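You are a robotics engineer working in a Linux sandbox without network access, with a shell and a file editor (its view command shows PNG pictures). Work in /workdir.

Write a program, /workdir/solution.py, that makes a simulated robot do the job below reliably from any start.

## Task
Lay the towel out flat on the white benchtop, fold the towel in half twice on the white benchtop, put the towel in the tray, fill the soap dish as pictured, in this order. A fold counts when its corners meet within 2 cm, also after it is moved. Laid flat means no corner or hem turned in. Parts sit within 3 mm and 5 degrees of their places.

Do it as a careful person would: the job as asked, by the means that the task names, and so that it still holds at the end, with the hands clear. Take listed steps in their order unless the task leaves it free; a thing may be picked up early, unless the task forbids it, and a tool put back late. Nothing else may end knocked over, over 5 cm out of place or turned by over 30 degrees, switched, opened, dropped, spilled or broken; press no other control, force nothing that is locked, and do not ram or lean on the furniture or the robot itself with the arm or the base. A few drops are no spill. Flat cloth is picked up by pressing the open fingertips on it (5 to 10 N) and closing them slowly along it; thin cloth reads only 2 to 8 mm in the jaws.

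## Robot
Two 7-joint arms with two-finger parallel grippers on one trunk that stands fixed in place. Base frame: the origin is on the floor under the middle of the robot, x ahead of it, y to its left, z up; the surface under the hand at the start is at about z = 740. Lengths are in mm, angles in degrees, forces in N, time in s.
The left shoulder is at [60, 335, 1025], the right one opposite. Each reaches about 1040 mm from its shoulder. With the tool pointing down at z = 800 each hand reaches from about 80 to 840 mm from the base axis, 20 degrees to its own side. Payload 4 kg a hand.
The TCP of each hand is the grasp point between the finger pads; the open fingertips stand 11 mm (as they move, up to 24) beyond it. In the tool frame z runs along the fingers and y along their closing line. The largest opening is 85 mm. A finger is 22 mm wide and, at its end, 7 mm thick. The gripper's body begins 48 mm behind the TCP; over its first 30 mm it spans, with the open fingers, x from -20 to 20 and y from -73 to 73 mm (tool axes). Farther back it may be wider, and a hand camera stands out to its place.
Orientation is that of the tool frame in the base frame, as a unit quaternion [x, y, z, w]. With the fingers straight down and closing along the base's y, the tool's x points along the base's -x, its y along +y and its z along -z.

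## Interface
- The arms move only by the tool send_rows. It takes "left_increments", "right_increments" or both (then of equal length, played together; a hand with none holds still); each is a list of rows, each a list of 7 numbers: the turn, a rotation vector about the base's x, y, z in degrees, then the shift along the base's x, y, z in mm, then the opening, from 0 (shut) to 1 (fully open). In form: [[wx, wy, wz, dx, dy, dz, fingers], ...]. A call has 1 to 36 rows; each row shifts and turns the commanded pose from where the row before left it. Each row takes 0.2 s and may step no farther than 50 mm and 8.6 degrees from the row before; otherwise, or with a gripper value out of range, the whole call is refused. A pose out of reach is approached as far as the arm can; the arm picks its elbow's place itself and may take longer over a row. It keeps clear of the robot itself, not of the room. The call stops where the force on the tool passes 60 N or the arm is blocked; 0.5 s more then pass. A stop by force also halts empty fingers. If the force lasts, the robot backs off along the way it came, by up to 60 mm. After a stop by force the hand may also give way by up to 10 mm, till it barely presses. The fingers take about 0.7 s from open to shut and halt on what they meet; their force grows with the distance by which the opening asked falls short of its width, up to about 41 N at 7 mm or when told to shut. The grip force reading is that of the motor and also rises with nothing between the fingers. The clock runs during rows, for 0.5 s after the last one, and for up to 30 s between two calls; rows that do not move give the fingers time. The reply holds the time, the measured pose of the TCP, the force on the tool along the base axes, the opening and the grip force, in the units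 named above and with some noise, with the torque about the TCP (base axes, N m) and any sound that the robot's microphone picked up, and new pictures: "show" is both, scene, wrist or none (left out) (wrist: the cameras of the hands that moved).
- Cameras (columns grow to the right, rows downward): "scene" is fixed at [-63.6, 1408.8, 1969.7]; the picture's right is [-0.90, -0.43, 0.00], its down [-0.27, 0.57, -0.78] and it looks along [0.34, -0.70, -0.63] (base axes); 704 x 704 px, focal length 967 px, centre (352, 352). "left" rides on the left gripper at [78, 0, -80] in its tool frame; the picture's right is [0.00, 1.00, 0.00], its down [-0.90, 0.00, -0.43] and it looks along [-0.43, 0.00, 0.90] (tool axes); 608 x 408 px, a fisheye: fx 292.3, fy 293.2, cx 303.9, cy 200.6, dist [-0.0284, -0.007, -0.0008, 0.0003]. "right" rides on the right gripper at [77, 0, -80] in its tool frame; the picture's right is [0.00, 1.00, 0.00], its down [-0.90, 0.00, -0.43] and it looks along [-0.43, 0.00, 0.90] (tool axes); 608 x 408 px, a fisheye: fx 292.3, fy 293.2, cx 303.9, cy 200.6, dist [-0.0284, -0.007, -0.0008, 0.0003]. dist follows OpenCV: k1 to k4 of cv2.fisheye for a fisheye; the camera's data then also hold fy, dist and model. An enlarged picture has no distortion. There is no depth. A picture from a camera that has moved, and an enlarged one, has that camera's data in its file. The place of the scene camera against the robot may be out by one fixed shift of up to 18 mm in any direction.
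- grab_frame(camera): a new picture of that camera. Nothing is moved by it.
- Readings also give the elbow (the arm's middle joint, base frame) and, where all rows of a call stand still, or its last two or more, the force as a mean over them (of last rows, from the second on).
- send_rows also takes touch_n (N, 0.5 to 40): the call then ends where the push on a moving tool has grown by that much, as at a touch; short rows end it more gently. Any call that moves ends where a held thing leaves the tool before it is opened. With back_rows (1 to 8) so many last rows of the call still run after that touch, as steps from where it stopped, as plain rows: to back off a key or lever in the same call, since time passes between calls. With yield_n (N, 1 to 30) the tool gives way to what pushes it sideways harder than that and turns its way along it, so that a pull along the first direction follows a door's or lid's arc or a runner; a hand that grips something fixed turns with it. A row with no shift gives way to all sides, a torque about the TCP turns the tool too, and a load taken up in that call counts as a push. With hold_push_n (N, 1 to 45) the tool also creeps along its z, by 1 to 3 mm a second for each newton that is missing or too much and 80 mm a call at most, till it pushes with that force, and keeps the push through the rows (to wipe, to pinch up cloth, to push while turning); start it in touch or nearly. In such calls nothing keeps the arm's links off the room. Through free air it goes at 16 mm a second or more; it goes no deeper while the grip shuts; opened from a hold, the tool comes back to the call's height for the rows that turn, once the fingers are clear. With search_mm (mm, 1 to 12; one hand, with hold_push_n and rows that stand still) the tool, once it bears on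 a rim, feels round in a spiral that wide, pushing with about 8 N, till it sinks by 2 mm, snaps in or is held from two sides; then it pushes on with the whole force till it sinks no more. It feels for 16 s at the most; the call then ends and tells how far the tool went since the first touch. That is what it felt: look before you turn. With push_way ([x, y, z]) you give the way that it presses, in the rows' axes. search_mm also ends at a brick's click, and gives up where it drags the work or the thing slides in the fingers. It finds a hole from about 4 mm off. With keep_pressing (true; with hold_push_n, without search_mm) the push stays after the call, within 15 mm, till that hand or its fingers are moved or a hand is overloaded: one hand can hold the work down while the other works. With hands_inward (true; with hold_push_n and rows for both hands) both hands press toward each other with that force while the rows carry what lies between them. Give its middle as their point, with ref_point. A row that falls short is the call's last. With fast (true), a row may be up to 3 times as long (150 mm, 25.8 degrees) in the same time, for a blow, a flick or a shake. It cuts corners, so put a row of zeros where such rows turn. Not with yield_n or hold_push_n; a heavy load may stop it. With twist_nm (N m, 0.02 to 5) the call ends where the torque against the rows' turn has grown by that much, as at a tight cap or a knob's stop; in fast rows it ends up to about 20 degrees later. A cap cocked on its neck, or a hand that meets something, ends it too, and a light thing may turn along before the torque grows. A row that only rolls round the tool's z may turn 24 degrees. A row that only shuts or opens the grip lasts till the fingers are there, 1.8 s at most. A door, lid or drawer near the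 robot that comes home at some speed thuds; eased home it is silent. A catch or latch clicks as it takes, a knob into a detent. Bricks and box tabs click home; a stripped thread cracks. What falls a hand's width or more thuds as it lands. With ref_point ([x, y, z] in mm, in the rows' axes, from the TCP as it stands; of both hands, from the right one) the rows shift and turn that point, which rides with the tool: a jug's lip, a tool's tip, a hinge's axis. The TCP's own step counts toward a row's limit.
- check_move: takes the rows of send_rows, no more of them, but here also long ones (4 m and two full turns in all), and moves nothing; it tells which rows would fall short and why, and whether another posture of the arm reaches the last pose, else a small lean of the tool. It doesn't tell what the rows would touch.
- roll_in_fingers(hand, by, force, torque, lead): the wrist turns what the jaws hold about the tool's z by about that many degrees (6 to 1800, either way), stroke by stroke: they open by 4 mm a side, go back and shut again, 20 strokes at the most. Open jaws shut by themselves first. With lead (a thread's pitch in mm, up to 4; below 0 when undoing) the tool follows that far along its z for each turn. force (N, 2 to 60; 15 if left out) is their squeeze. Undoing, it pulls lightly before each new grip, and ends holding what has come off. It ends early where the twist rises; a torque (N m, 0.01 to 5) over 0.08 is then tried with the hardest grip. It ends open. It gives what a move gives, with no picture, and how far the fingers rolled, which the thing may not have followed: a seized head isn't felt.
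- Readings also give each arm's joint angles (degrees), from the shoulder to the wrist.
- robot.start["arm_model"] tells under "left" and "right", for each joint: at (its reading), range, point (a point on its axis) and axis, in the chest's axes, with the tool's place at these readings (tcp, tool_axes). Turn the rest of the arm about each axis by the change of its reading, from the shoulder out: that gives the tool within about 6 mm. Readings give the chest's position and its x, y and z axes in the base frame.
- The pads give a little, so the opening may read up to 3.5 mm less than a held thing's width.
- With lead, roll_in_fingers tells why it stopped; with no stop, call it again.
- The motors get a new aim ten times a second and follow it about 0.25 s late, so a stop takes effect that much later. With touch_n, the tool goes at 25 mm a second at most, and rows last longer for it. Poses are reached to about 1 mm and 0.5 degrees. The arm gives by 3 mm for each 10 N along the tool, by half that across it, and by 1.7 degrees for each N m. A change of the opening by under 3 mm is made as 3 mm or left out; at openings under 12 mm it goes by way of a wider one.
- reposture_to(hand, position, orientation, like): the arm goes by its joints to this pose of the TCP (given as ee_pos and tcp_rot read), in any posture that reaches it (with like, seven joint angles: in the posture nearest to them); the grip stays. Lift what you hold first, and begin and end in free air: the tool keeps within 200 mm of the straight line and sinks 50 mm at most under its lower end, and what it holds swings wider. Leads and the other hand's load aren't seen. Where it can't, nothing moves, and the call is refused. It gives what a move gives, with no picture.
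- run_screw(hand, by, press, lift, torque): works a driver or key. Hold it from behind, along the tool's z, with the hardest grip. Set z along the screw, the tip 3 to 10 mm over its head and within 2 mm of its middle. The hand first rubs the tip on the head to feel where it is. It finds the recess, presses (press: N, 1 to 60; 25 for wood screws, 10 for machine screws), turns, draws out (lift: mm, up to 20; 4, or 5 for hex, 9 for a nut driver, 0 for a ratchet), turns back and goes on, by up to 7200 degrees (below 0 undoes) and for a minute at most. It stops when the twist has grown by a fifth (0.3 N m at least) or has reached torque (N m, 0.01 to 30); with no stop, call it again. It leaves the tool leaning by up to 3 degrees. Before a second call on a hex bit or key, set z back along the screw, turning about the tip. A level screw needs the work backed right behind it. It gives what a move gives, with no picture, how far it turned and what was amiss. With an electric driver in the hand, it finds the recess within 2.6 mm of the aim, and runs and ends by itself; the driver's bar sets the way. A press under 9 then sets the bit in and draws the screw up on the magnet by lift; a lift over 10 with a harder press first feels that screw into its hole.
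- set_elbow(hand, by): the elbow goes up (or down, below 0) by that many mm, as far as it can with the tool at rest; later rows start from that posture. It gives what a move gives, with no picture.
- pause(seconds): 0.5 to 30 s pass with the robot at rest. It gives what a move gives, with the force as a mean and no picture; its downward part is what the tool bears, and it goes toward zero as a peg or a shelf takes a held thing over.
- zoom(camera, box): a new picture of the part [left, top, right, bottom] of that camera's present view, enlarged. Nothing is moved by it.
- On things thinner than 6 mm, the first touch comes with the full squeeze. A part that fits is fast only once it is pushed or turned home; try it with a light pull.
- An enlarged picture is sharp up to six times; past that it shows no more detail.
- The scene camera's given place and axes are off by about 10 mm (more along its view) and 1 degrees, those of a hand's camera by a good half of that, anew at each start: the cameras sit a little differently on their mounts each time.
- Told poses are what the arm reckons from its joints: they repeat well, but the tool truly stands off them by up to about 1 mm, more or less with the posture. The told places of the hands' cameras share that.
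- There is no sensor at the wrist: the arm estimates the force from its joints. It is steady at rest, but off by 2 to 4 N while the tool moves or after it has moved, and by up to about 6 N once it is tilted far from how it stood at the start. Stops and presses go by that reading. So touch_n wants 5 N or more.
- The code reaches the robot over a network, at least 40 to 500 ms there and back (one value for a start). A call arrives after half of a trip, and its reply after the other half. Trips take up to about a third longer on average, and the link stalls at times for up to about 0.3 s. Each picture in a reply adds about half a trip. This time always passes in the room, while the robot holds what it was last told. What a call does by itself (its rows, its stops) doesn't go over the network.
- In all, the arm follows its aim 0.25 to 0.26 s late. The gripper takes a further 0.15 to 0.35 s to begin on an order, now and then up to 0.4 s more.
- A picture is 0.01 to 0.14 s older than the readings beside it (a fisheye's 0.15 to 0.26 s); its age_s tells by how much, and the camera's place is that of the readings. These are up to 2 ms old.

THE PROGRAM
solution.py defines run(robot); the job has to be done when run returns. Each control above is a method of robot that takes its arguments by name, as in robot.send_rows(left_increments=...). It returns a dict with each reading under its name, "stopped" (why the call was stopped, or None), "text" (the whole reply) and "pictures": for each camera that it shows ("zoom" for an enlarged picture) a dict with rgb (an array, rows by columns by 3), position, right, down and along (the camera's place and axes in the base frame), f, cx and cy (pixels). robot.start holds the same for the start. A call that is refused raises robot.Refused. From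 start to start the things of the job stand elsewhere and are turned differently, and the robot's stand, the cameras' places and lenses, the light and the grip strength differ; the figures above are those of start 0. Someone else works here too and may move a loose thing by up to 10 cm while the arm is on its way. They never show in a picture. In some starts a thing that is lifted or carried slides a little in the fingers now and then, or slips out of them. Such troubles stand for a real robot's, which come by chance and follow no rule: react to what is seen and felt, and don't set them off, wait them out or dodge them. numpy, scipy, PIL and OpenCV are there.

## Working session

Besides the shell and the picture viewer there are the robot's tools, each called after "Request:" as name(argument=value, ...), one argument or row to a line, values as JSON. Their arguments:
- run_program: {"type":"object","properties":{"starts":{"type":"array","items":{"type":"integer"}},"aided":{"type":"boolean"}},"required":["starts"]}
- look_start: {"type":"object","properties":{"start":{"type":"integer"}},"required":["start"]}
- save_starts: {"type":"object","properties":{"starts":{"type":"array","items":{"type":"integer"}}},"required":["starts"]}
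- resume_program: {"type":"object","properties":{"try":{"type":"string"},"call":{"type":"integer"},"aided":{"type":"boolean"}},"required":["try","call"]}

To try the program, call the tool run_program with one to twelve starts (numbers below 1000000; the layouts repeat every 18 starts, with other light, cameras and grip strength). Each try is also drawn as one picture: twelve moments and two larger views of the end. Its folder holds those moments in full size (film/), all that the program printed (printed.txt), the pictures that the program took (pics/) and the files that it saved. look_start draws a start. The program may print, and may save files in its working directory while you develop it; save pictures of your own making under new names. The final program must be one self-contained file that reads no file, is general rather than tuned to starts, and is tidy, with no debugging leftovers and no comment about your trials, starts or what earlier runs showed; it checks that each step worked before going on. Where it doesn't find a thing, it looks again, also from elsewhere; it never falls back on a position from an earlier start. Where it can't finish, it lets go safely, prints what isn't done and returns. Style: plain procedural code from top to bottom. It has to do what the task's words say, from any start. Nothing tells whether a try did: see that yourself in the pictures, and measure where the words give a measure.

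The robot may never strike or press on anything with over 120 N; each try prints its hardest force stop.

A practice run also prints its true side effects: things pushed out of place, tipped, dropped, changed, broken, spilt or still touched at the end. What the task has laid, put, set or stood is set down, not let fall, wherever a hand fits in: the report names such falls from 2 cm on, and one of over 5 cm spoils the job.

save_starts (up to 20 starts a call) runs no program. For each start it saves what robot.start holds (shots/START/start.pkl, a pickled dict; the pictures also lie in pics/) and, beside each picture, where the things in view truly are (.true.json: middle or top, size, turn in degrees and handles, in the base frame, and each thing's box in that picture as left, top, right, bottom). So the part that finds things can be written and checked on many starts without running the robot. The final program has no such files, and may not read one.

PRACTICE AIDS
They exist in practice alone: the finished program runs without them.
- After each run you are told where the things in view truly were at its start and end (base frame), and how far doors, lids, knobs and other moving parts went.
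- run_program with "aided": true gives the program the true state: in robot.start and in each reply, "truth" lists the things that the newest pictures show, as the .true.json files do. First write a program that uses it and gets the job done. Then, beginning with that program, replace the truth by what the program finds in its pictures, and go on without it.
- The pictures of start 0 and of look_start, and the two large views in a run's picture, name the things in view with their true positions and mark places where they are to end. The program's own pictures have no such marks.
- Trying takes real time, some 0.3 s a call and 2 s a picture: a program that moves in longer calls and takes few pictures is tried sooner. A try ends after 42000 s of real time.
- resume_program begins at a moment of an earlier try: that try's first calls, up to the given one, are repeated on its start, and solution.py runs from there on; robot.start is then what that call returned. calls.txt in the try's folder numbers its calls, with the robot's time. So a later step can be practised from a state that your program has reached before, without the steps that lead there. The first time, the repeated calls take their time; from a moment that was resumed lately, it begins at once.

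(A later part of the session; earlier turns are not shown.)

View /workdir/view/m.png

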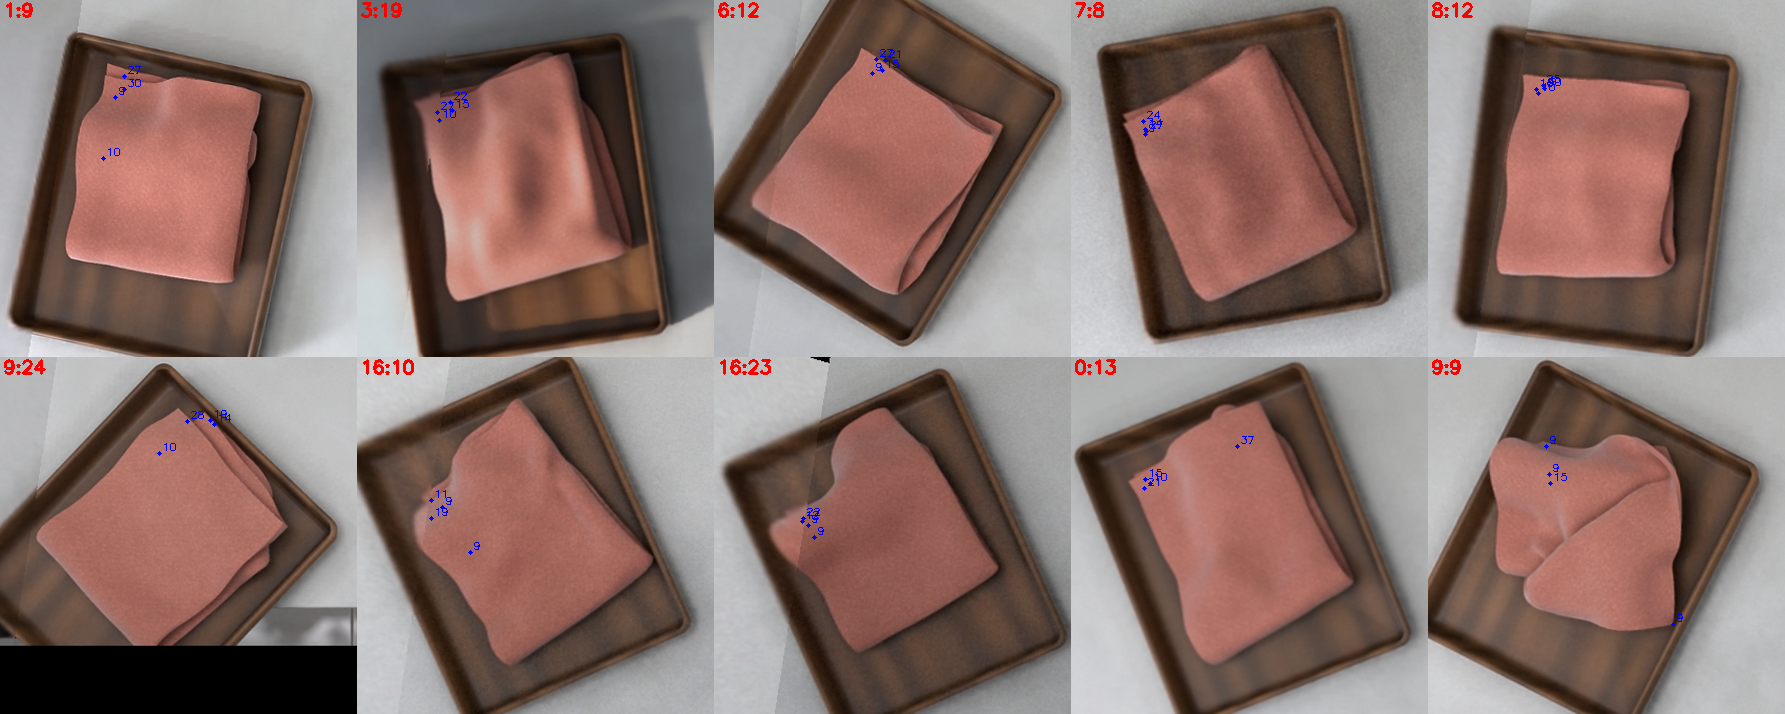

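```bash
cd /workdir && wc -l src/*.py dev/*.py && cat src/a_vision.py
```

```text
   289 src/a_vision.py
   280 src/b_motion.py
   227 src/c_parts.py
   474 src/d_towel.py
    46 src/e_run.py
   208 dev/base.py
    20 dev/corn.py
    14 dev/crop.py
   374 dev/d_towel_013.py
   387 dev/d_towel_026.py
    85 dev/dbg.py
    18 dev/e1.py
    18 dev/e2.py
    36 dev/e3.py
    32 dev/e4.py
    37 dev/e5.py
    15 dev/folds.py
    17 dev/geo.py
     5 dev/lay.py
    19 dev/links.py
    54 dev/mock.py
    19 dev/mock2.py
    11 dev/mock4.py
    17 dev/mont.py
    16 dev/pics.py
    10 dev/reach2.py
    12 dev/sheet.py
    11 dev/st.py
     4 dev/st11.py
    11 dev/state.py
    27 dev/story.py
    10 dev/t1.py
    11 dev/t2.py
    12 dev/t3.py
    14 dev/v1.py
    34 dev/v2.py
    17 dev/v3.py
    32 dev/v4.py
    18 dev/v5.py
    12 dev/v6.py
    27 dev/v7.py
    13 dev/v8.py
    22 dev/x1.py
    24 dev/x2.py
    44 dev/x3.py
    40 dev/x3b.py
    31 dev/x4.py
    20 dev/x4b.py
    24 dev/x5.py
    13 dev/x5b.py
    33 dev/x6.py
    22 dev/x6b.py
  3266 total
"""Lay the towel flat, fold it twice, put it in the tray, then fill the soap dish.

Lengths are in mm and angles in degrees, in the base frame. A "tip" is the lowest point of
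the shut fingers. All looking is done with the right hand's camera.
"""
from contextlib import suppress

import cv2
import numpy as np
from scipy.optimize import least_squares
from scipy.spatial.transform import Rotation

BENCH = 740.0
SHORT, LONG, DIAGONAL = 300.0, 400.0, 500.0
PINCH, INSET = 36.0, 14.0  # The opening for pinching a corner, and how far inside the hem.
# A pinched hem turns over as it lands, so the fingers stop short of where it is to lie.
SHORT_OF = {'first': 45.0, 'left': 43.0, 'right': 39.0}
SHEAR = 10.0  # The first fold is laid this far aside: the outer layer of the second has the longer way round.
ROUNDS = 30
DOWN = [0, 0, -1]
HANDS = ('left', 'right')
SIDE = {'left': 1, 'right': -1}
SHOULDER = {'left': np.array([60.0, 335, 1025]), 'right': np.array([60.0, -335, 1025])}
# Of each part: radius and height of the rim that it shows from above, its tint against the bench,
# the width that is gripped, how far the jaws squeeze it and how high their tips stand on it,
# how far it enters the dish's mouth before it is let go, and how high its foot sits in the dish.
PARTS = {
    'soap': dict(radius=24.0, height=16, rim=15.0, tint=(0.36, 1.05), grip=48, squeeze=4, hold=7.0, enters=7.0, seat=27),
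    'grid': dict(radius=29.0, height=12, rim=12.0, tint=(0.27, 0.42), grip=58, squeeze=4, hold=5.5, enters=5.5, seat=5),
    'loofah': dict(radius=27.2, height=10, rim=8.0, tint=(0.0, 0.16), grip=55, squeeze=5, hold=4.0, enters=4.0, seat=17),
    'dish': dict(radius=35.0, height=50, rim=50.0, tint=(-0.55, -0.05), grip=70, squeeze=5, hold=25.0),
    'lid': dict(radius=35.0, height=29, rim=8.0, tint=(-0.55, -0.05), grip=20, squeeze=6, hold=16.0, enters=5.0, seat=45),
}
FILLING = ('grid', 'loofah', 'soap', 'lid')

# What the program knows: the robot, its last reply, the openings asked, the camera's correction.
S = {}


class Mishap(Exception):
    """A move or a grip went wrong; the step may be tried again."""


class GiveUp(Exception):
    """A step cannot be finished."""


# ---------------------------------------------------------------- geometry

def vec(*values):
    return np.array(values, float)


def length(v):
    return float(np.linalg.norm(v))


def unit(v):
    return np.asarray(v, float) / max(length(v), 1e-9)


def heading(v):
    return float(np.degrees(np.arctan2(v[1], v[0])))


def along(angle):
    return vec(np.cos(np.radians(angle)), np.sin(np.radians(angle)))


def across(v):
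    return vec(-v[1], v[0])


def wrap(angle, period=360):
    return (angle + period / 2) % period - period / 2


# ---------------------------------------------------------------- pictures

def project(picture, points, mount=None):
    """Pixels of base-frame points; mount is the camera's shift and turn in the tool frame."""
    mount = S['mount'] if mount is None else mount
    tool = picture['tool']
    axes = np.array([picture['right'], picture['down'], picture['along']], float)
    axes = Rotation.from_rotvec(tool.apply(mount[3:]), degrees=True).apply(axes)
    rays = (np.asarray(points, float) - picture['position'] - tool.apply(mount[:3])) @ axes.T
    x, y, z = np.moveaxis(rays, -1, 0)
    if 'dist' in picture:
        radius = np.hypot(x, y) + 1e-9
        theta = np.arctan2(radius, z)
        scale = theta * (1 + sum(k * theta ** (2 * i + 2) for i, k in enumerate(picture['dist']))) / radius
    else:
        scale = 1 / np.maximum(z, 1e-3)
    return np.stack([picture['cx'] + picture['f'] * scale * x,
                     picture['cy'] + picture.get('fy', picture['f']) * scale * y], -1)


def sample(picture, points):
    """Redness, yellowness (both against the bench) and brightness at a grid of points; nan if unseen."""
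    pixels = project(picture, points).astype(np.float32)
    rgb = cv2.remap(picture['rgb'].astype(np.float32), pixels[..., 0], pixels[..., 1], cv2.INTER_LINEAR,
                    borderValue=(np.nan,) * 3)
    red, green, blue = np.moveaxis(np.log(rgb + 10), -1, 0)
    return np.stack([red - green - S['white'][0], green - blue - S['white'][1], green], -1).astype(np.float32)


def plan_view(picture, low, high, height, step):
    """The picture seen from above on a level plane: rows run along x, columns along y."""
    x, y = np.meshgrid(np.arange(low[0], high[0], step), np.arange(low[1], high[1], step), indexing='ij')
    return sample(picture, np.stack([x, y, np.full_like(x, BENCH + height, float)], -1))


def slopes(view, blur):
    smooth = cv2.GaussianBlur(view, (0, 0), blur) * np.float32([1.5, 1.5, 1])
    return [np.nan_to_num(np.gradient(smooth, axis=k)) for k in (0, 1)]


def biggest_outline(mask, low, step):
    """Outline of the mask's biggest patch as base-frame points, or None."""
    mask = cv2.morphologyEx(mask.astype(np.uint8), cv2.MORPH_OPEN, np.ones((3, 3), np.uint8))
    outlines = cv2.findContours(mask, cv2.RETR_EXTERNAL, cv2.CHAIN_APPROX_NONE)[0]
    if not outlines:
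        return None
    return (max(outlines, key=cv2.contourArea)[:, 0, ::-1] * step + np.asarray(low)).astype(np.float32)


def cloth_mask(view):
    return (view[..., 0] > 0.21) & (view[..., 1] < 0.36 * view[..., 0] + 0.02) & (view[..., 1] > -0.08)


def wood_mask(view):
    return (view[..., 0] > 0.12) & (view[..., 1] > 0.36 * view[..., 0] + 0.02)


def ring_fit(view, radius, step):
    """For each place, the share of a circle round it that runs along an edge."""
    gx, gy = slopes(view, 1.0)
    power = (gx ** 2 + gy ** 2).sum(-1)
    power = 0.6 * power + 0.4 * cv2.dilate(power, np.ones((7, 7), np.uint8)) + 0.008 ** 2
    reach = int(radius / step) + 4
    x, y = np.mgrid[-reach:reach + 1, -reach:reach + 1]
    ring = np.exp(-0.5 * (np.hypot(x, y) - radius / step) ** 2)
    ring /= ring.sum()
    angle = 2 * np.arctan2(y, x)
    return (cv2.filter2D((gx ** 2 - gy ** 2).sum(-1) / power, -1, ring * np.cos(angle))
            + cv2.filter2D(2 * (gx * gy).sum(-1) / power, -1, ring * np.sin(angle)))


def disc_mean(image, radius, hole):
    reach = int(radius)
    x, y = np.mgrid[-reach:reach + 1, -reach:reach + 1]
    disc = ((hole <= np.hypot(x, y)) & (np.hypot(x, y) <= radius)).astype(np.float32)
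    return cv2.filter2D(np.nan_to_num(image), -1, disc / disc.sum())


def spot_part(picture, name, low, high, step, lift=0.0, taken=()):
    """The likeliest place of a part within a box, and how well it fits there (up to about 1)."""
    part = PARTS[name]
    low, high = np.asarray(low) - 45, np.asarray(high) + 45
    view = plan_view(picture, low, high, part['rim'] + lift, step)
    fit = ring_fit(view, part['radius'], step)
    if name == 'dish':
        fit = 0.55 * (fit + ring_fit(view, part['radius'] - 4.5, step))
    if name == 'lid':
        fit = 0.75 * fit + 0.35 * ring_fit(plan_view(picture, low, high, 28 + lift, step), 10, step)
    tint = disc_mean(view[..., :2], (part['radius'] - 1) / step, 30 / step if name == 'dish' else 0)
    own = vec(*part['tint'])
    share = tint @ own / (own @ own)
    off = np.abs(tint @ across(unit(own)))
    weakest = 0.15 if name in ('dish', 'lid') else 0.45
    fit = fit * np.clip(share / weakest, 0, 1) * np.clip(3.2 - share, 0, 1)
    fit = fit * np.clip(2 - off / (0.05 + 0.22 * length(own)), 0, 1)
    for place in taken:
        cv2.circle(fit, tuple(int(i) for i in ((place - low) / step)[::-1]), int(40 / step), 0, -1)
    margin = int(45 / step)
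    fit = fit[margin:-margin, margin:-margin]
    best = np.unravel_index(fit.argmax(), fit.shape)
    return low + (np.array(best) + margin) * step, float(fit[best])


def fit_rim(picture, name, centre, lift=0.0):
    """The middle of a part to a fraction of a mm, from its outline along 90 spokes."""
    part = PARTS[name]
    spokes = np.array([along(a) for a in range(0, 360, 4)])
    soft = name == 'loofah'
    terms = np.c_[spokes, np.ones(90), soft * np.array([along(2 * a) for a in range(0, 360, 4)])]
    for width in (4.0, 3.0) if soft else (3.0, 1.5):
        radii = part['radius'] + np.arange(-width, width + 0.01, 0.1)
        wall_seen = spokes @ (picture['position'][:2] - centre) > part['radius']
        heights = BENCH + lift + np.where(wall_seen & (name != 'dish'), 1, part['rim'])
        points = np.zeros((len(spokes), len(radii), 3))
        points[..., :2] = centre + spokes[:, None] * radii[:, None]
        points[..., 2] = heights[:, None]
        view = cv2.GaussianBlur(sample(picture, points), (0, 0), 2.5, sigmaY=0.7)
        weights = (0, 1, 0) if name == 'soap' else (1.5, 1.5, 1)
        edges = np.nan_to_num(np.linalg.norm(np.gradient(view, axis=1) * weights, axis=-1))
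        found = radii[edges.argmax(1)] - part['radius']
        fit = least_squares(lambda p: terms @ p - found, np.zeros(5), loss='cauchy', f_scale=0.25 + 0.25 * soft)
        centre = centre + fit.x[:2]
    return centre, float(np.mean(np.abs(fit.fun) < 0.6 + 0.4 * soft))


def first_line(view, start, least):
    """Going down from row start, the first row along which a straight edge crosses most of the view."""
    slope = cv2.blur(slopes(view, 0.8)[0], (31, 1))
    crest = np.linalg.norm(slope - cv2.blur(slope, (1, 15)), axis=-1)
    share = np.clip(crest / 0.012, 0, 1).mean(1)
    hits = [row for row in range(min(start, len(share) - 1), 6, -1) if share[row] > least]
    if not hits:
        return None
    return hits[0] - 6 + int(np.linalg.norm(slope, axis=-1).mean(1)[hits[0] - 6:hits[0] + 1].argmax())


def find_tray(picture, low, high):
    """Middle of the tray and heading of its long side, or None."""
    view = cv2.blur(plan_view(picture, low, high, 24, 2.0), (3, 3))
    wood = cv2.morphologyEx(wood_mask(view).astype(np.uint8), cv2.MORPH_OPEN, np.ones((5, 5), np.uint8))
    outline = biggest_outline(cv2.morphologyEx(wood, cv2.MORPH_CLOSE, np.ones((9, 9), np.uint8)), low, 2.0)
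    if outline is None:
        return None
    centre, size, angle = cv2.minAreaRect(outline)
    if not (205 < min(size) < 255 and 255 < max(size) < 305):
        return None
    return vec(*centre), wrap(angle + (90 if size[1] > size[0] else 0), 180)


def fit_mount(sights, guess):
    """The camera's shift and turn on the hand that make all sights of the soap agree."""
    def misses(p):
        soap = vec(p[6], p[7], BENCH + 8)
        errors = [(project(picture, soap, p[:6]) - pixel) * length(soap - picture['position']) / picture['f'] / 0.3
                  for picture, pixel in sights]
        return np.r_[np.ravel(errors), p[:3] / 5, p[3:6] / 0.5]
    fit = least_squares(misses, np.r_[np.zeros(6), guess])
    return fit.x[:6], 0.3 * float(np.abs(fit.fun[:-6]).max())


def fit_leg(points):
    """A straight line through points that run away from a corner: its middle, way and worst miss."""
    middle = points.mean(0)
    way = np.linalg.svd(points - middle)[2][0]
    way = way * np.sign(way @ (points[-1] - points[0]))
    return middle, way, float(np.abs((points - middle) @ across(way)).max())


def find_corners(outline, creases, low):
    """Tips of the outline. 'sure' tells how much each looks like a bare corner of the towel."""
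    steps = np.r_[0, np.cumsum(np.linalg.norm(np.diff(outline, axis=0), axis=1))]
    line = np.stack([np.interp(np.arange(steps[-1]), steps, outline[:, k]) for k in (0, 1)], -1)
    line = sum(np.roll(line, k, 0) for k in range(-2, 3)) / 5
    back, ahead = np.roll(line, 18, 0) - line, np.roll(line, -18, 0) - line
    angles = np.abs(wrap(np.degrees(np.arctan2(*back.T[::-1]) - np.arctan2(*ahead.T[::-1]))))
    corners = []
    for i in np.argsort(angles):
        if angles[i] > 130 and corners:
            break
        if angles[i] > angles.take(range(i - 20, i + 21), mode='wrap').min():
            continue
        if cv2.pointPolygonTest(outline, tuple(map(float, line[i] + (back[i] + ahead[i]) / 2)), False) < 0:
            continue
        legs = [fit_leg(line.take(i + sign * np.arange(7, 42), 0, mode='wrap')) for sign in (1, -1)]
        (p, u, miss_u), (q, v, miss_v) = legs
        angle = np.degrees(np.arccos(np.clip(u @ v, -1, 1)))
        point = p + u * ((q - p) @ across(v)) / (u @ across(v)) if 50 < angle < 130 else line[i]
        wedge = np.array([line[i] + a * u + b * v for a in range(7, 48, 2) for b in range(7, 48, 2) if min(a, b) < 36])
        cells = np.clip((wedge - low).astype(int), 0, np.array(creases.shape) - 1)
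        flaws = vec((angle - 90) / 16, max(miss_u, miss_v) / 3.5, length(point - line[i]) / 8,
                    np.percentile(creases[cells[:, 0], cells[:, 1]], 97) / 0.07)
        corners.append(dict(point=point if length(point - line[i]) < 6 else line[i], legs=(u, v),
                            inward=unit(u + v), sure=float(np.exp(-flaws @ flaws)),
                            square=abs(angle - 90) < 24 and length(point - line[i]) < 7))
    return corners


def edge_share(towel, a, b):
    """How much of the way from a to b runs along a visible edge: a hem that nothing lies over."""
    way = unit(b - a)
    points = a + np.linspace(40, 290, 64)[:, None, None] * way + np.arange(-14, 15)[:, None] * across(way)
    cells = np.clip((points - towel['low']).astype(int), 0, np.array(towel['edges'].shape) - 1)
    return float(np.clip(towel['edges'][cells[..., 0], cells[..., 1]].max(1) / 0.04, 0, 1).mean())


def fit_rectangle(outline):
    """The outline's bounding rectangle: middle, way of its long side, size, and its widest gap to the cloth."""
    box = cv2.boxPoints(cv2.minAreaRect(outline)).astype(float)
    sides = sorted((box[1] - box[0], box[2] - box[1]), key=length)
    rim = [box[k] + (box[k - 1] - box[k]) * t for k in range(4) for t in np.arange(0, 1, 0.05)]
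    gap = max(-cv2.pointPolygonTest(outline, tuple(map(float, p)), True) for p in rim)
    return dict(middle=box.mean(0), way=unit(sides[1]), size=vec(length(sides[0]), length(sides[1])), gap=gap)
```

```bash
cd /workdir && cat src/b_motion.py src/e_run.py
```

```text
# ---------------------------------------------------------------- moving

def pose(hand):
    return vec(*S['reply'][hand + '_ee_pos']), Rotation.from_quat(S['reply'][hand + '_tcp_rot'])


def width_of(hand):
    return S['reply'][hand + '_width']


def finger_reach(width):
    """How far the fingertips stand beyond the TCP at this opening."""
    return np.sqrt(57.15 ** 2 - (width / 2 - 5.2) ** 2) - 32.5


def tip_of(hand):
    """Place of the fingertips, with their height over the bench."""
    position, turn = pose(hand)
    return position + turn.apply([0, 0, finger_reach(width_of(hand))]) - [0, 0, BENCH]


def middle_yaw(hand, place):
    """The yaw in the middle of the last joint's range. The fingers close along yaw + 90."""
    return heading(np.asarray(place)[:2] - SHOULDER[hand][:2]) - 10 * SIDE[hand] + 180


def yaw_of(hand):
    position, turn = pose(hand)
    middle = middle_yaw(hand, position)
    return middle + wrap(heading(turn.apply([0, 1, 0])) - 90 - middle)


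def yaw_to_close(hand, place, way, later_turn=0.0):
    """Of the two yaws that close the fingers along a way, the one that leaves room for a later turn."""
    middle = middle_yaw(hand, place) - later_turn / 2
    return middle + wrap(heading(way) - 90 - middle, 180)


def reach_margin(hand, position, fingers):
    """By how much the wrist is neither too near the shoulder nor too far from it."""
    arm = length(position - 310 * fingers - SHOULDER[hand])
    return min(arm - 256, 715 - arm)


def within_reach(hand, position, fingers):
    """Whether the arm, elbow up, reaches this TCP position with the fingers pointing this way."""
    if reach_margin(hand, position, fingers) < 0:
        return False
    arm = position - 310 * fingers - SHOULDER[hand]
    bend = np.arccos(np.clip((length(arm) ** 2 + 314 ** 2 - 420 ** 2) / (2 * 314 * length(arm)), -1, 1))
    rise = np.arcsin(unit(arm)[2]) - bend
    return vec(*(unit(arm[:2]) * np.cos(rise)), np.sin(rise)) @ fingers > np.cos(np.radians(111))


def hand_pose(hand, tip, yaw, lean=(0.0, 0.0), width=0.0, level=False):
    """TCP pose that puts the lowest fingertip at tip, with the wrist leaning the way of lean by its length.

    The wrist leans further toward the shoulder, or away from it, where the arm would not reach.
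    With level, it leans only so that both fingertips stay equally high.
    """
    tip = vec(*tip) + [0, 0, BENCH]
    middle = middle_yaw(hand, tip)
    yaw = np.clip(yaw, middle - 145, middle + 145)
    homeward, extra = unit((SHOULDER[hand] - tip)[:2]), 0
    for _ in range(76):
        tilt = homeward * extra + lean
        if level:
            tilt = along(yaw) * (tilt @ along(yaw))
        turn = (Rotation.from_rotvec([-tilt[1], tilt[0], 0], degrees=True)
                * Rotation.from_euler('yz', [180, yaw], degrees=True))
        axes = turn.as_matrix()
        position = tip - axes[:, 2] * finger_reach(width) + [0, 0, 11 * abs(axes[2, 0]) + 7 * abs(axes[2, 1])]
        if within_reach(hand, position, axes[:, 2]):
            break
        extra += 1 if length(position - 310 * axes[:, 2] - SHOULDER[hand]) > 256 else -1
    return position, turn


def lean_at(hand, place, other=None):
    """Leans that keep the hand off what stands at the back of the bench, and off the other hand."""
    back = np.interp(place[0] - S['edge'], (210, 300), (0, 20))
    aside = 0 if other is None else np.interp(abs(other[1] - place[1]), (60, 260), (27, 0))
    return vec(-back, SIDE[hand] * aside)


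def move(paths, step=45.0, rows=1, rest=0, **options):
    """Drive each hand through its list of (position, turn, opening); None keeps what was."""
    now = {hand: (*pose(hand), S['asked'][hand]) for hand in paths}
    plan = {hand: [] for hand in paths}
    for goals in zip(*paths.values()):
        legs = {}
        for hand, goal in zip(paths, goals):
            old = now[hand]
            new = now[hand] = tuple(o if g is None else g for g, o in zip(goal, old))
            legs[hand] = ((new[1] * old[1].inv()).as_rotvec(degrees=True), new[0] - old[0], old[2], new[2])
        count = max(rows, *(int(np.ceil(max(length(w) / 8.3, length(d) / step))) for w, d, _, _ in legs.values()))
        for hand, (w, d, first, last) in legs.items():
            plan[hand] += [[*w / count, *d / count, (first + (last - first) * (i + 1) / count) / 85]
                           for i in range(count)]
    for hand in paths:
        S['asked'][hand] = now[hand][2]
        plan[hand] = np.array(plan[hand] + [[0] * 6 + [now[hand][2] / 85]] * rest, float).tolist()
    for first in range(0, len(plan[hand]), 36):
        S['reply'] = S['robot'].send_rows(**{h + '_increments': plan[h][first:first + 36] for h in paths}, **options)
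        if S['reply']['stopped']:
            break
    if options:
        return bool(S['reply']['stopped'])
    for hand in paths:
        if length(pose(hand)[0] - now[hand][0]) > 20:
            raise Mishap(f"the {hand} hand did not get there: {S['reply']['stopped'] or 'out of reach'}")
    return False


def shift(hands, by, **options):
    return move({hand: [(pose(hand)[0] + by, None, None)] for hand in hands}, **options)


def grip(hands, width, **options):
    return move({hand: [(None, None, width)] for hand in hands}, **options)


def fly(goals, clear=110.0):
    """Take hands over everything on the bench to their goals (tip, yaw, lean, width, level)."""
    paths = {}
    for hand, (tip, yaw, lean, width, level) in goals.items():
        start, first_yaw = tip_of(hand), yaw_of(hand)
        up = vec(*start[:2], max(start[2], clear))
        over = vec(*tip[:2], max(tip[2], clear))
        halfway = (up + over) / 2
        paths[hand] = [(pose(hand)[0] + up - start, None, None),
                       (*hand_pose(hand, halfway, (first_yaw + yaw) / 2, lean_at(hand, halfway)), width),
                       (*hand_pose(hand, over, yaw, lean, width, level), width),
                       (*hand_pose(hand, tip, yaw, lean, width, level), width)]
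    move(paths)


def parked(hand):
    return vec(330, 580 * SIDE[hand], 340), 180, vec(0, 0), 85, False


def posture_for(hand, position, turn):
    """Joint angles for a pose with the elbow up and the last joint near the middle of its range."""
    model = S['robot'].start['arm_model'][hand]
    bearing = heading(position - SHOULDER[hand])
    joints = vec(-SIDE[hand] * bearing, 40, -20, 70, 10, 70, SIDE[hand] * bearing)
    for _ in range(60):
        spin, offset, axes, points = np.eye(3), vec(*S['robot'].start['chest position']), [], []
        for axis, point, angle in zip(model['axis'], model['point'], joints - model['at']):
            axes.append(spin @ axis)
            points.append(spin @ point + offset)
            own = Rotation.from_rotvec(unit(axis) * angle, degrees=True).as_matrix()
            spin, offset = spin @ own, offset + spin @ (point - own @ point)
        tcp = spin @ model['tcp'] + offset
        twist = turn * Rotation.from_matrix(spin @ np.array(model['tool_axes']).T).inv()
        jacobian = np.array([np.r_[np.cross(a, tcp - p), 300 * a] for a, p in zip(axes, points)]).T
        jacobian[:, 2] = 0
        change = np.degrees(np.linalg.solve(jacobian.T @ jacobian + 100 * np.eye(7),
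                                            jacobian.T @ np.r_[position - tcp, 300 * twist.as_rotvec()]))
        joints += change / max(1, np.abs(change).max() / 15)
    return joints


def take_posture(hand, goal):
    position, turn = hand_pose(hand, *goal)
    try:
        S['reply'] = S['robot'].reposture_to(hand=hand, position=position.tolist(), orientation=turn.as_quat().tolist(),
                                             like=posture_for(hand, position, turn).tolist())
    except S['robot'].Refused:
        fly({hand: goal})


def unwind(hand):
    """Park an empty hand and bring its arm back to the usual posture."""
    with suppress(Mishap):
        fly({hand: parked(hand)})
    take_posture(hand, parked(hand))


def travel(goals, clear=110.0):
    """Fly empty hands to their goals. An arm that has wound itself up is first unwound."""
    for hand in goals:
        joints = np.abs(S['reply'][hand + '_joint angles'])
        if joints[0] > 125 or joints[2] > 70 or joints[4] > 100:
            unwind(hand)
    fly(goals, clear)


# ---------------------------------------------------------------- looking

def photo(box=None):
    """A picture from the right hand: the whole view, or a box of it enlarged."""
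    if box is None:
        picture = S['robot'].grab_frame(camera='right')['pictures']['right']
    else:
        picture = S['robot'].zoom(camera='right', box=[int(v) for v in box])['pictures']['zoom']
    return dict(picture, position=vec(*picture['position']), tool=pose('right')[1])


def close_up(whole, place, height, radius):
    """An enlarged picture of what lies round a place."""
    point = vec(*place, BENCH + height)
    half = int(np.clip(radius * whole['f'] / length(point - whole['position']), 36, 150))
    middle = np.clip(project(whole, point), half, np.array(whole['rgb'].shape[1::-1]) - half).astype(int)
    return photo(np.r_[middle - half, middle + half])


def look_down(place, height):
    """Hold the camera high over a place; gives the whole view and its middle enlarged."""
    travel({'right': (vec(place[0] - 50, place[1], height), 180, vec(-13, 0), 85, False)})
    return photo(), photo([152, 0, 456, 304])


def survey():
    """Find the bench's front and right edges, the towel and the tray."""
    for x, y in ((490, -80), (430, -40), (540, -130)):
        travel({'right': (vec(x, y, 480), 180, vec(-18, 0), 85, False)})
        picture, low = photo(), vec(150, -700)
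        S['white'] = vec(0, 0)
        S['white'] = np.nanmedian(plan_view(picture, (450, -400), (750, 400), 0, 4.0)[..., :2], axis=(0, 1))
        view = plan_view(picture, low, (950, 700), 0, 2.0)
        towel = biggest_outline(cloth_mask(view), low, 2.0)
        if towel is None:
            continue
        row, column = ((towel.min(0) - low) / 2).astype(int)
        front = first_line(view[:, 150:550], row, 0.72)
        right = front and first_line(view[front + 10:front + 160].swapaxes(0, 1).copy(), column - 80, 0.95)
        tray = right and find_tray(picture, (low[0] + 2 * front, towel[:, 1].mean()), (1000, 700))
        if tray:
            S['edge'], S['right end'] = low + (2 * front, 2 * right)
            S['tray'], S['towel'] = tray, towel
            return
    raise GiveUp('the bench, the towel and the tray were not all found')


def find_parts():
    """Where the soap dish's loose parts lie, seen from high up. Those not seen are looked for from elsewhere."""
    low, high = vec(S['edge'] + 20, S['right end'] + 20), vec(S['edge'] + 520, S['right end'] + 640)
    wanted, found = [name for name in PARTS if name not in S['fitted']], {}

    def search(picture, names):
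        places, total = dict(found), 0.0
        for name in names:
            place, fit = spot_part(picture, name, low, high, 1.0, taken=places.values())
            if fit > 0.45:
                places[name], total = place, total + fit
        return total, places

    for dx, dy in ((200, 250), (150, 150), (260, 380), (330, 200)):
        picture = look_down((S['edge'] + dx, S['right end'] + dy), 400)[1]
        for names in (('soap', 'grid', 'loofah'), ('dish', 'lid')):
            names = [name for name in names if name in wanted and name not in found]
            found = max((search(picture, order) for order in (names, names[::-1])), key=lambda result: result[0])[1]
        if len(found) == len(wanted):
            S['parts'] = found
            return
    raise GiveUp('not found: ' + ', '.join(name for name in wanted if name not in found))


def calibrate():
    """Work out how the right camera sits on its hand, by looking at the soap from five sides."""
    for _ in range(3):
        soap, pictures = S['parts']['soap'], []
        x = min(soap[0] - 50, S['edge'] + 150)
        for tip, yaw, lean in (((x, soap[1] + 230, 340), 180, -13), ((x, soap[1] - 200, 340), 180, -13),
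                               ((*soap, 120), 270, 0), ((*soap, 120), 180, 0), ((*soap, 120), 90, 0)):
            travel({'right': (vec(*tip), yaw, vec(lean, 0), 85, False)})
            pictures.append(close_up(photo(), soap, 8, 70))
        for _ in range(2):
            places = [spot_part(picture, 'soap', soap - 30, soap + 30, 0.7)[0] for picture in pictures]
            sights = [(picture, project(picture, vec(*fit_rim(picture, 'soap', place)[0], BENCH + 8)))
                      for picture, place in zip(pictures, places)]
            S['mount'], miss = fit_mount(sights, soap)
        if miss < 0.8:
            return
        S['mount'] = np.zeros(6)
        find_parts()
    raise GiveUp('the camera could not be calibrated')


# ---------------------------------------------------------------- the job

def get_ready():
    take_posture('left', parked('left'))
    take_posture('right', (vec(450, -200, 400), 180, vec(-13, 0), 85, False))
    survey()
    find_parts()
    calibrate()
    survey()
    S['left end'] = float(tray_outline()[:, 1].min())
    find_parts()
    S['dish home'] = S['parts']['dish']


def stand_clear():
    """Set down whatever is still held and take the hands away."""
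    try:
        if S['held']:
            let_go_of_part()
        if any(holds_cloth(hand) for hand in HANDS):
            put_towel_down()
        travel({hand: parked(hand) for hand in HANDS})
    except (Mishap, S['robot'].Refused) as trouble:
        print('The hands could not be taken clear:', trouble)


def run(robot):
    S.clear()
    S.update({'robot': robot, 'reply': robot.start, 'asked': {hand: 85.0 for hand in HANDS}, 'mount': np.zeros(6),
              'edge': 1000.0, 'parts': {}, 'fitted': [], 'held': None, 'towel at': 'bench',
              'drawn': -1, 'let go': vec(0, 0)})
    to_do = ['towel', *FILLING]
    try:
        get_ready()
        make_room()
        put_towel_away()
        to_do.remove('towel')
        put_dish_back()
        for name in FILLING:
            fit_part(name)
            to_do.remove(name)
    except (GiveUp, Mishap, robot.Refused) as trouble:
        print(f"Stopped: {trouble}. Not in place: {', '.join(to_do)}.")
    stand_clear()
```

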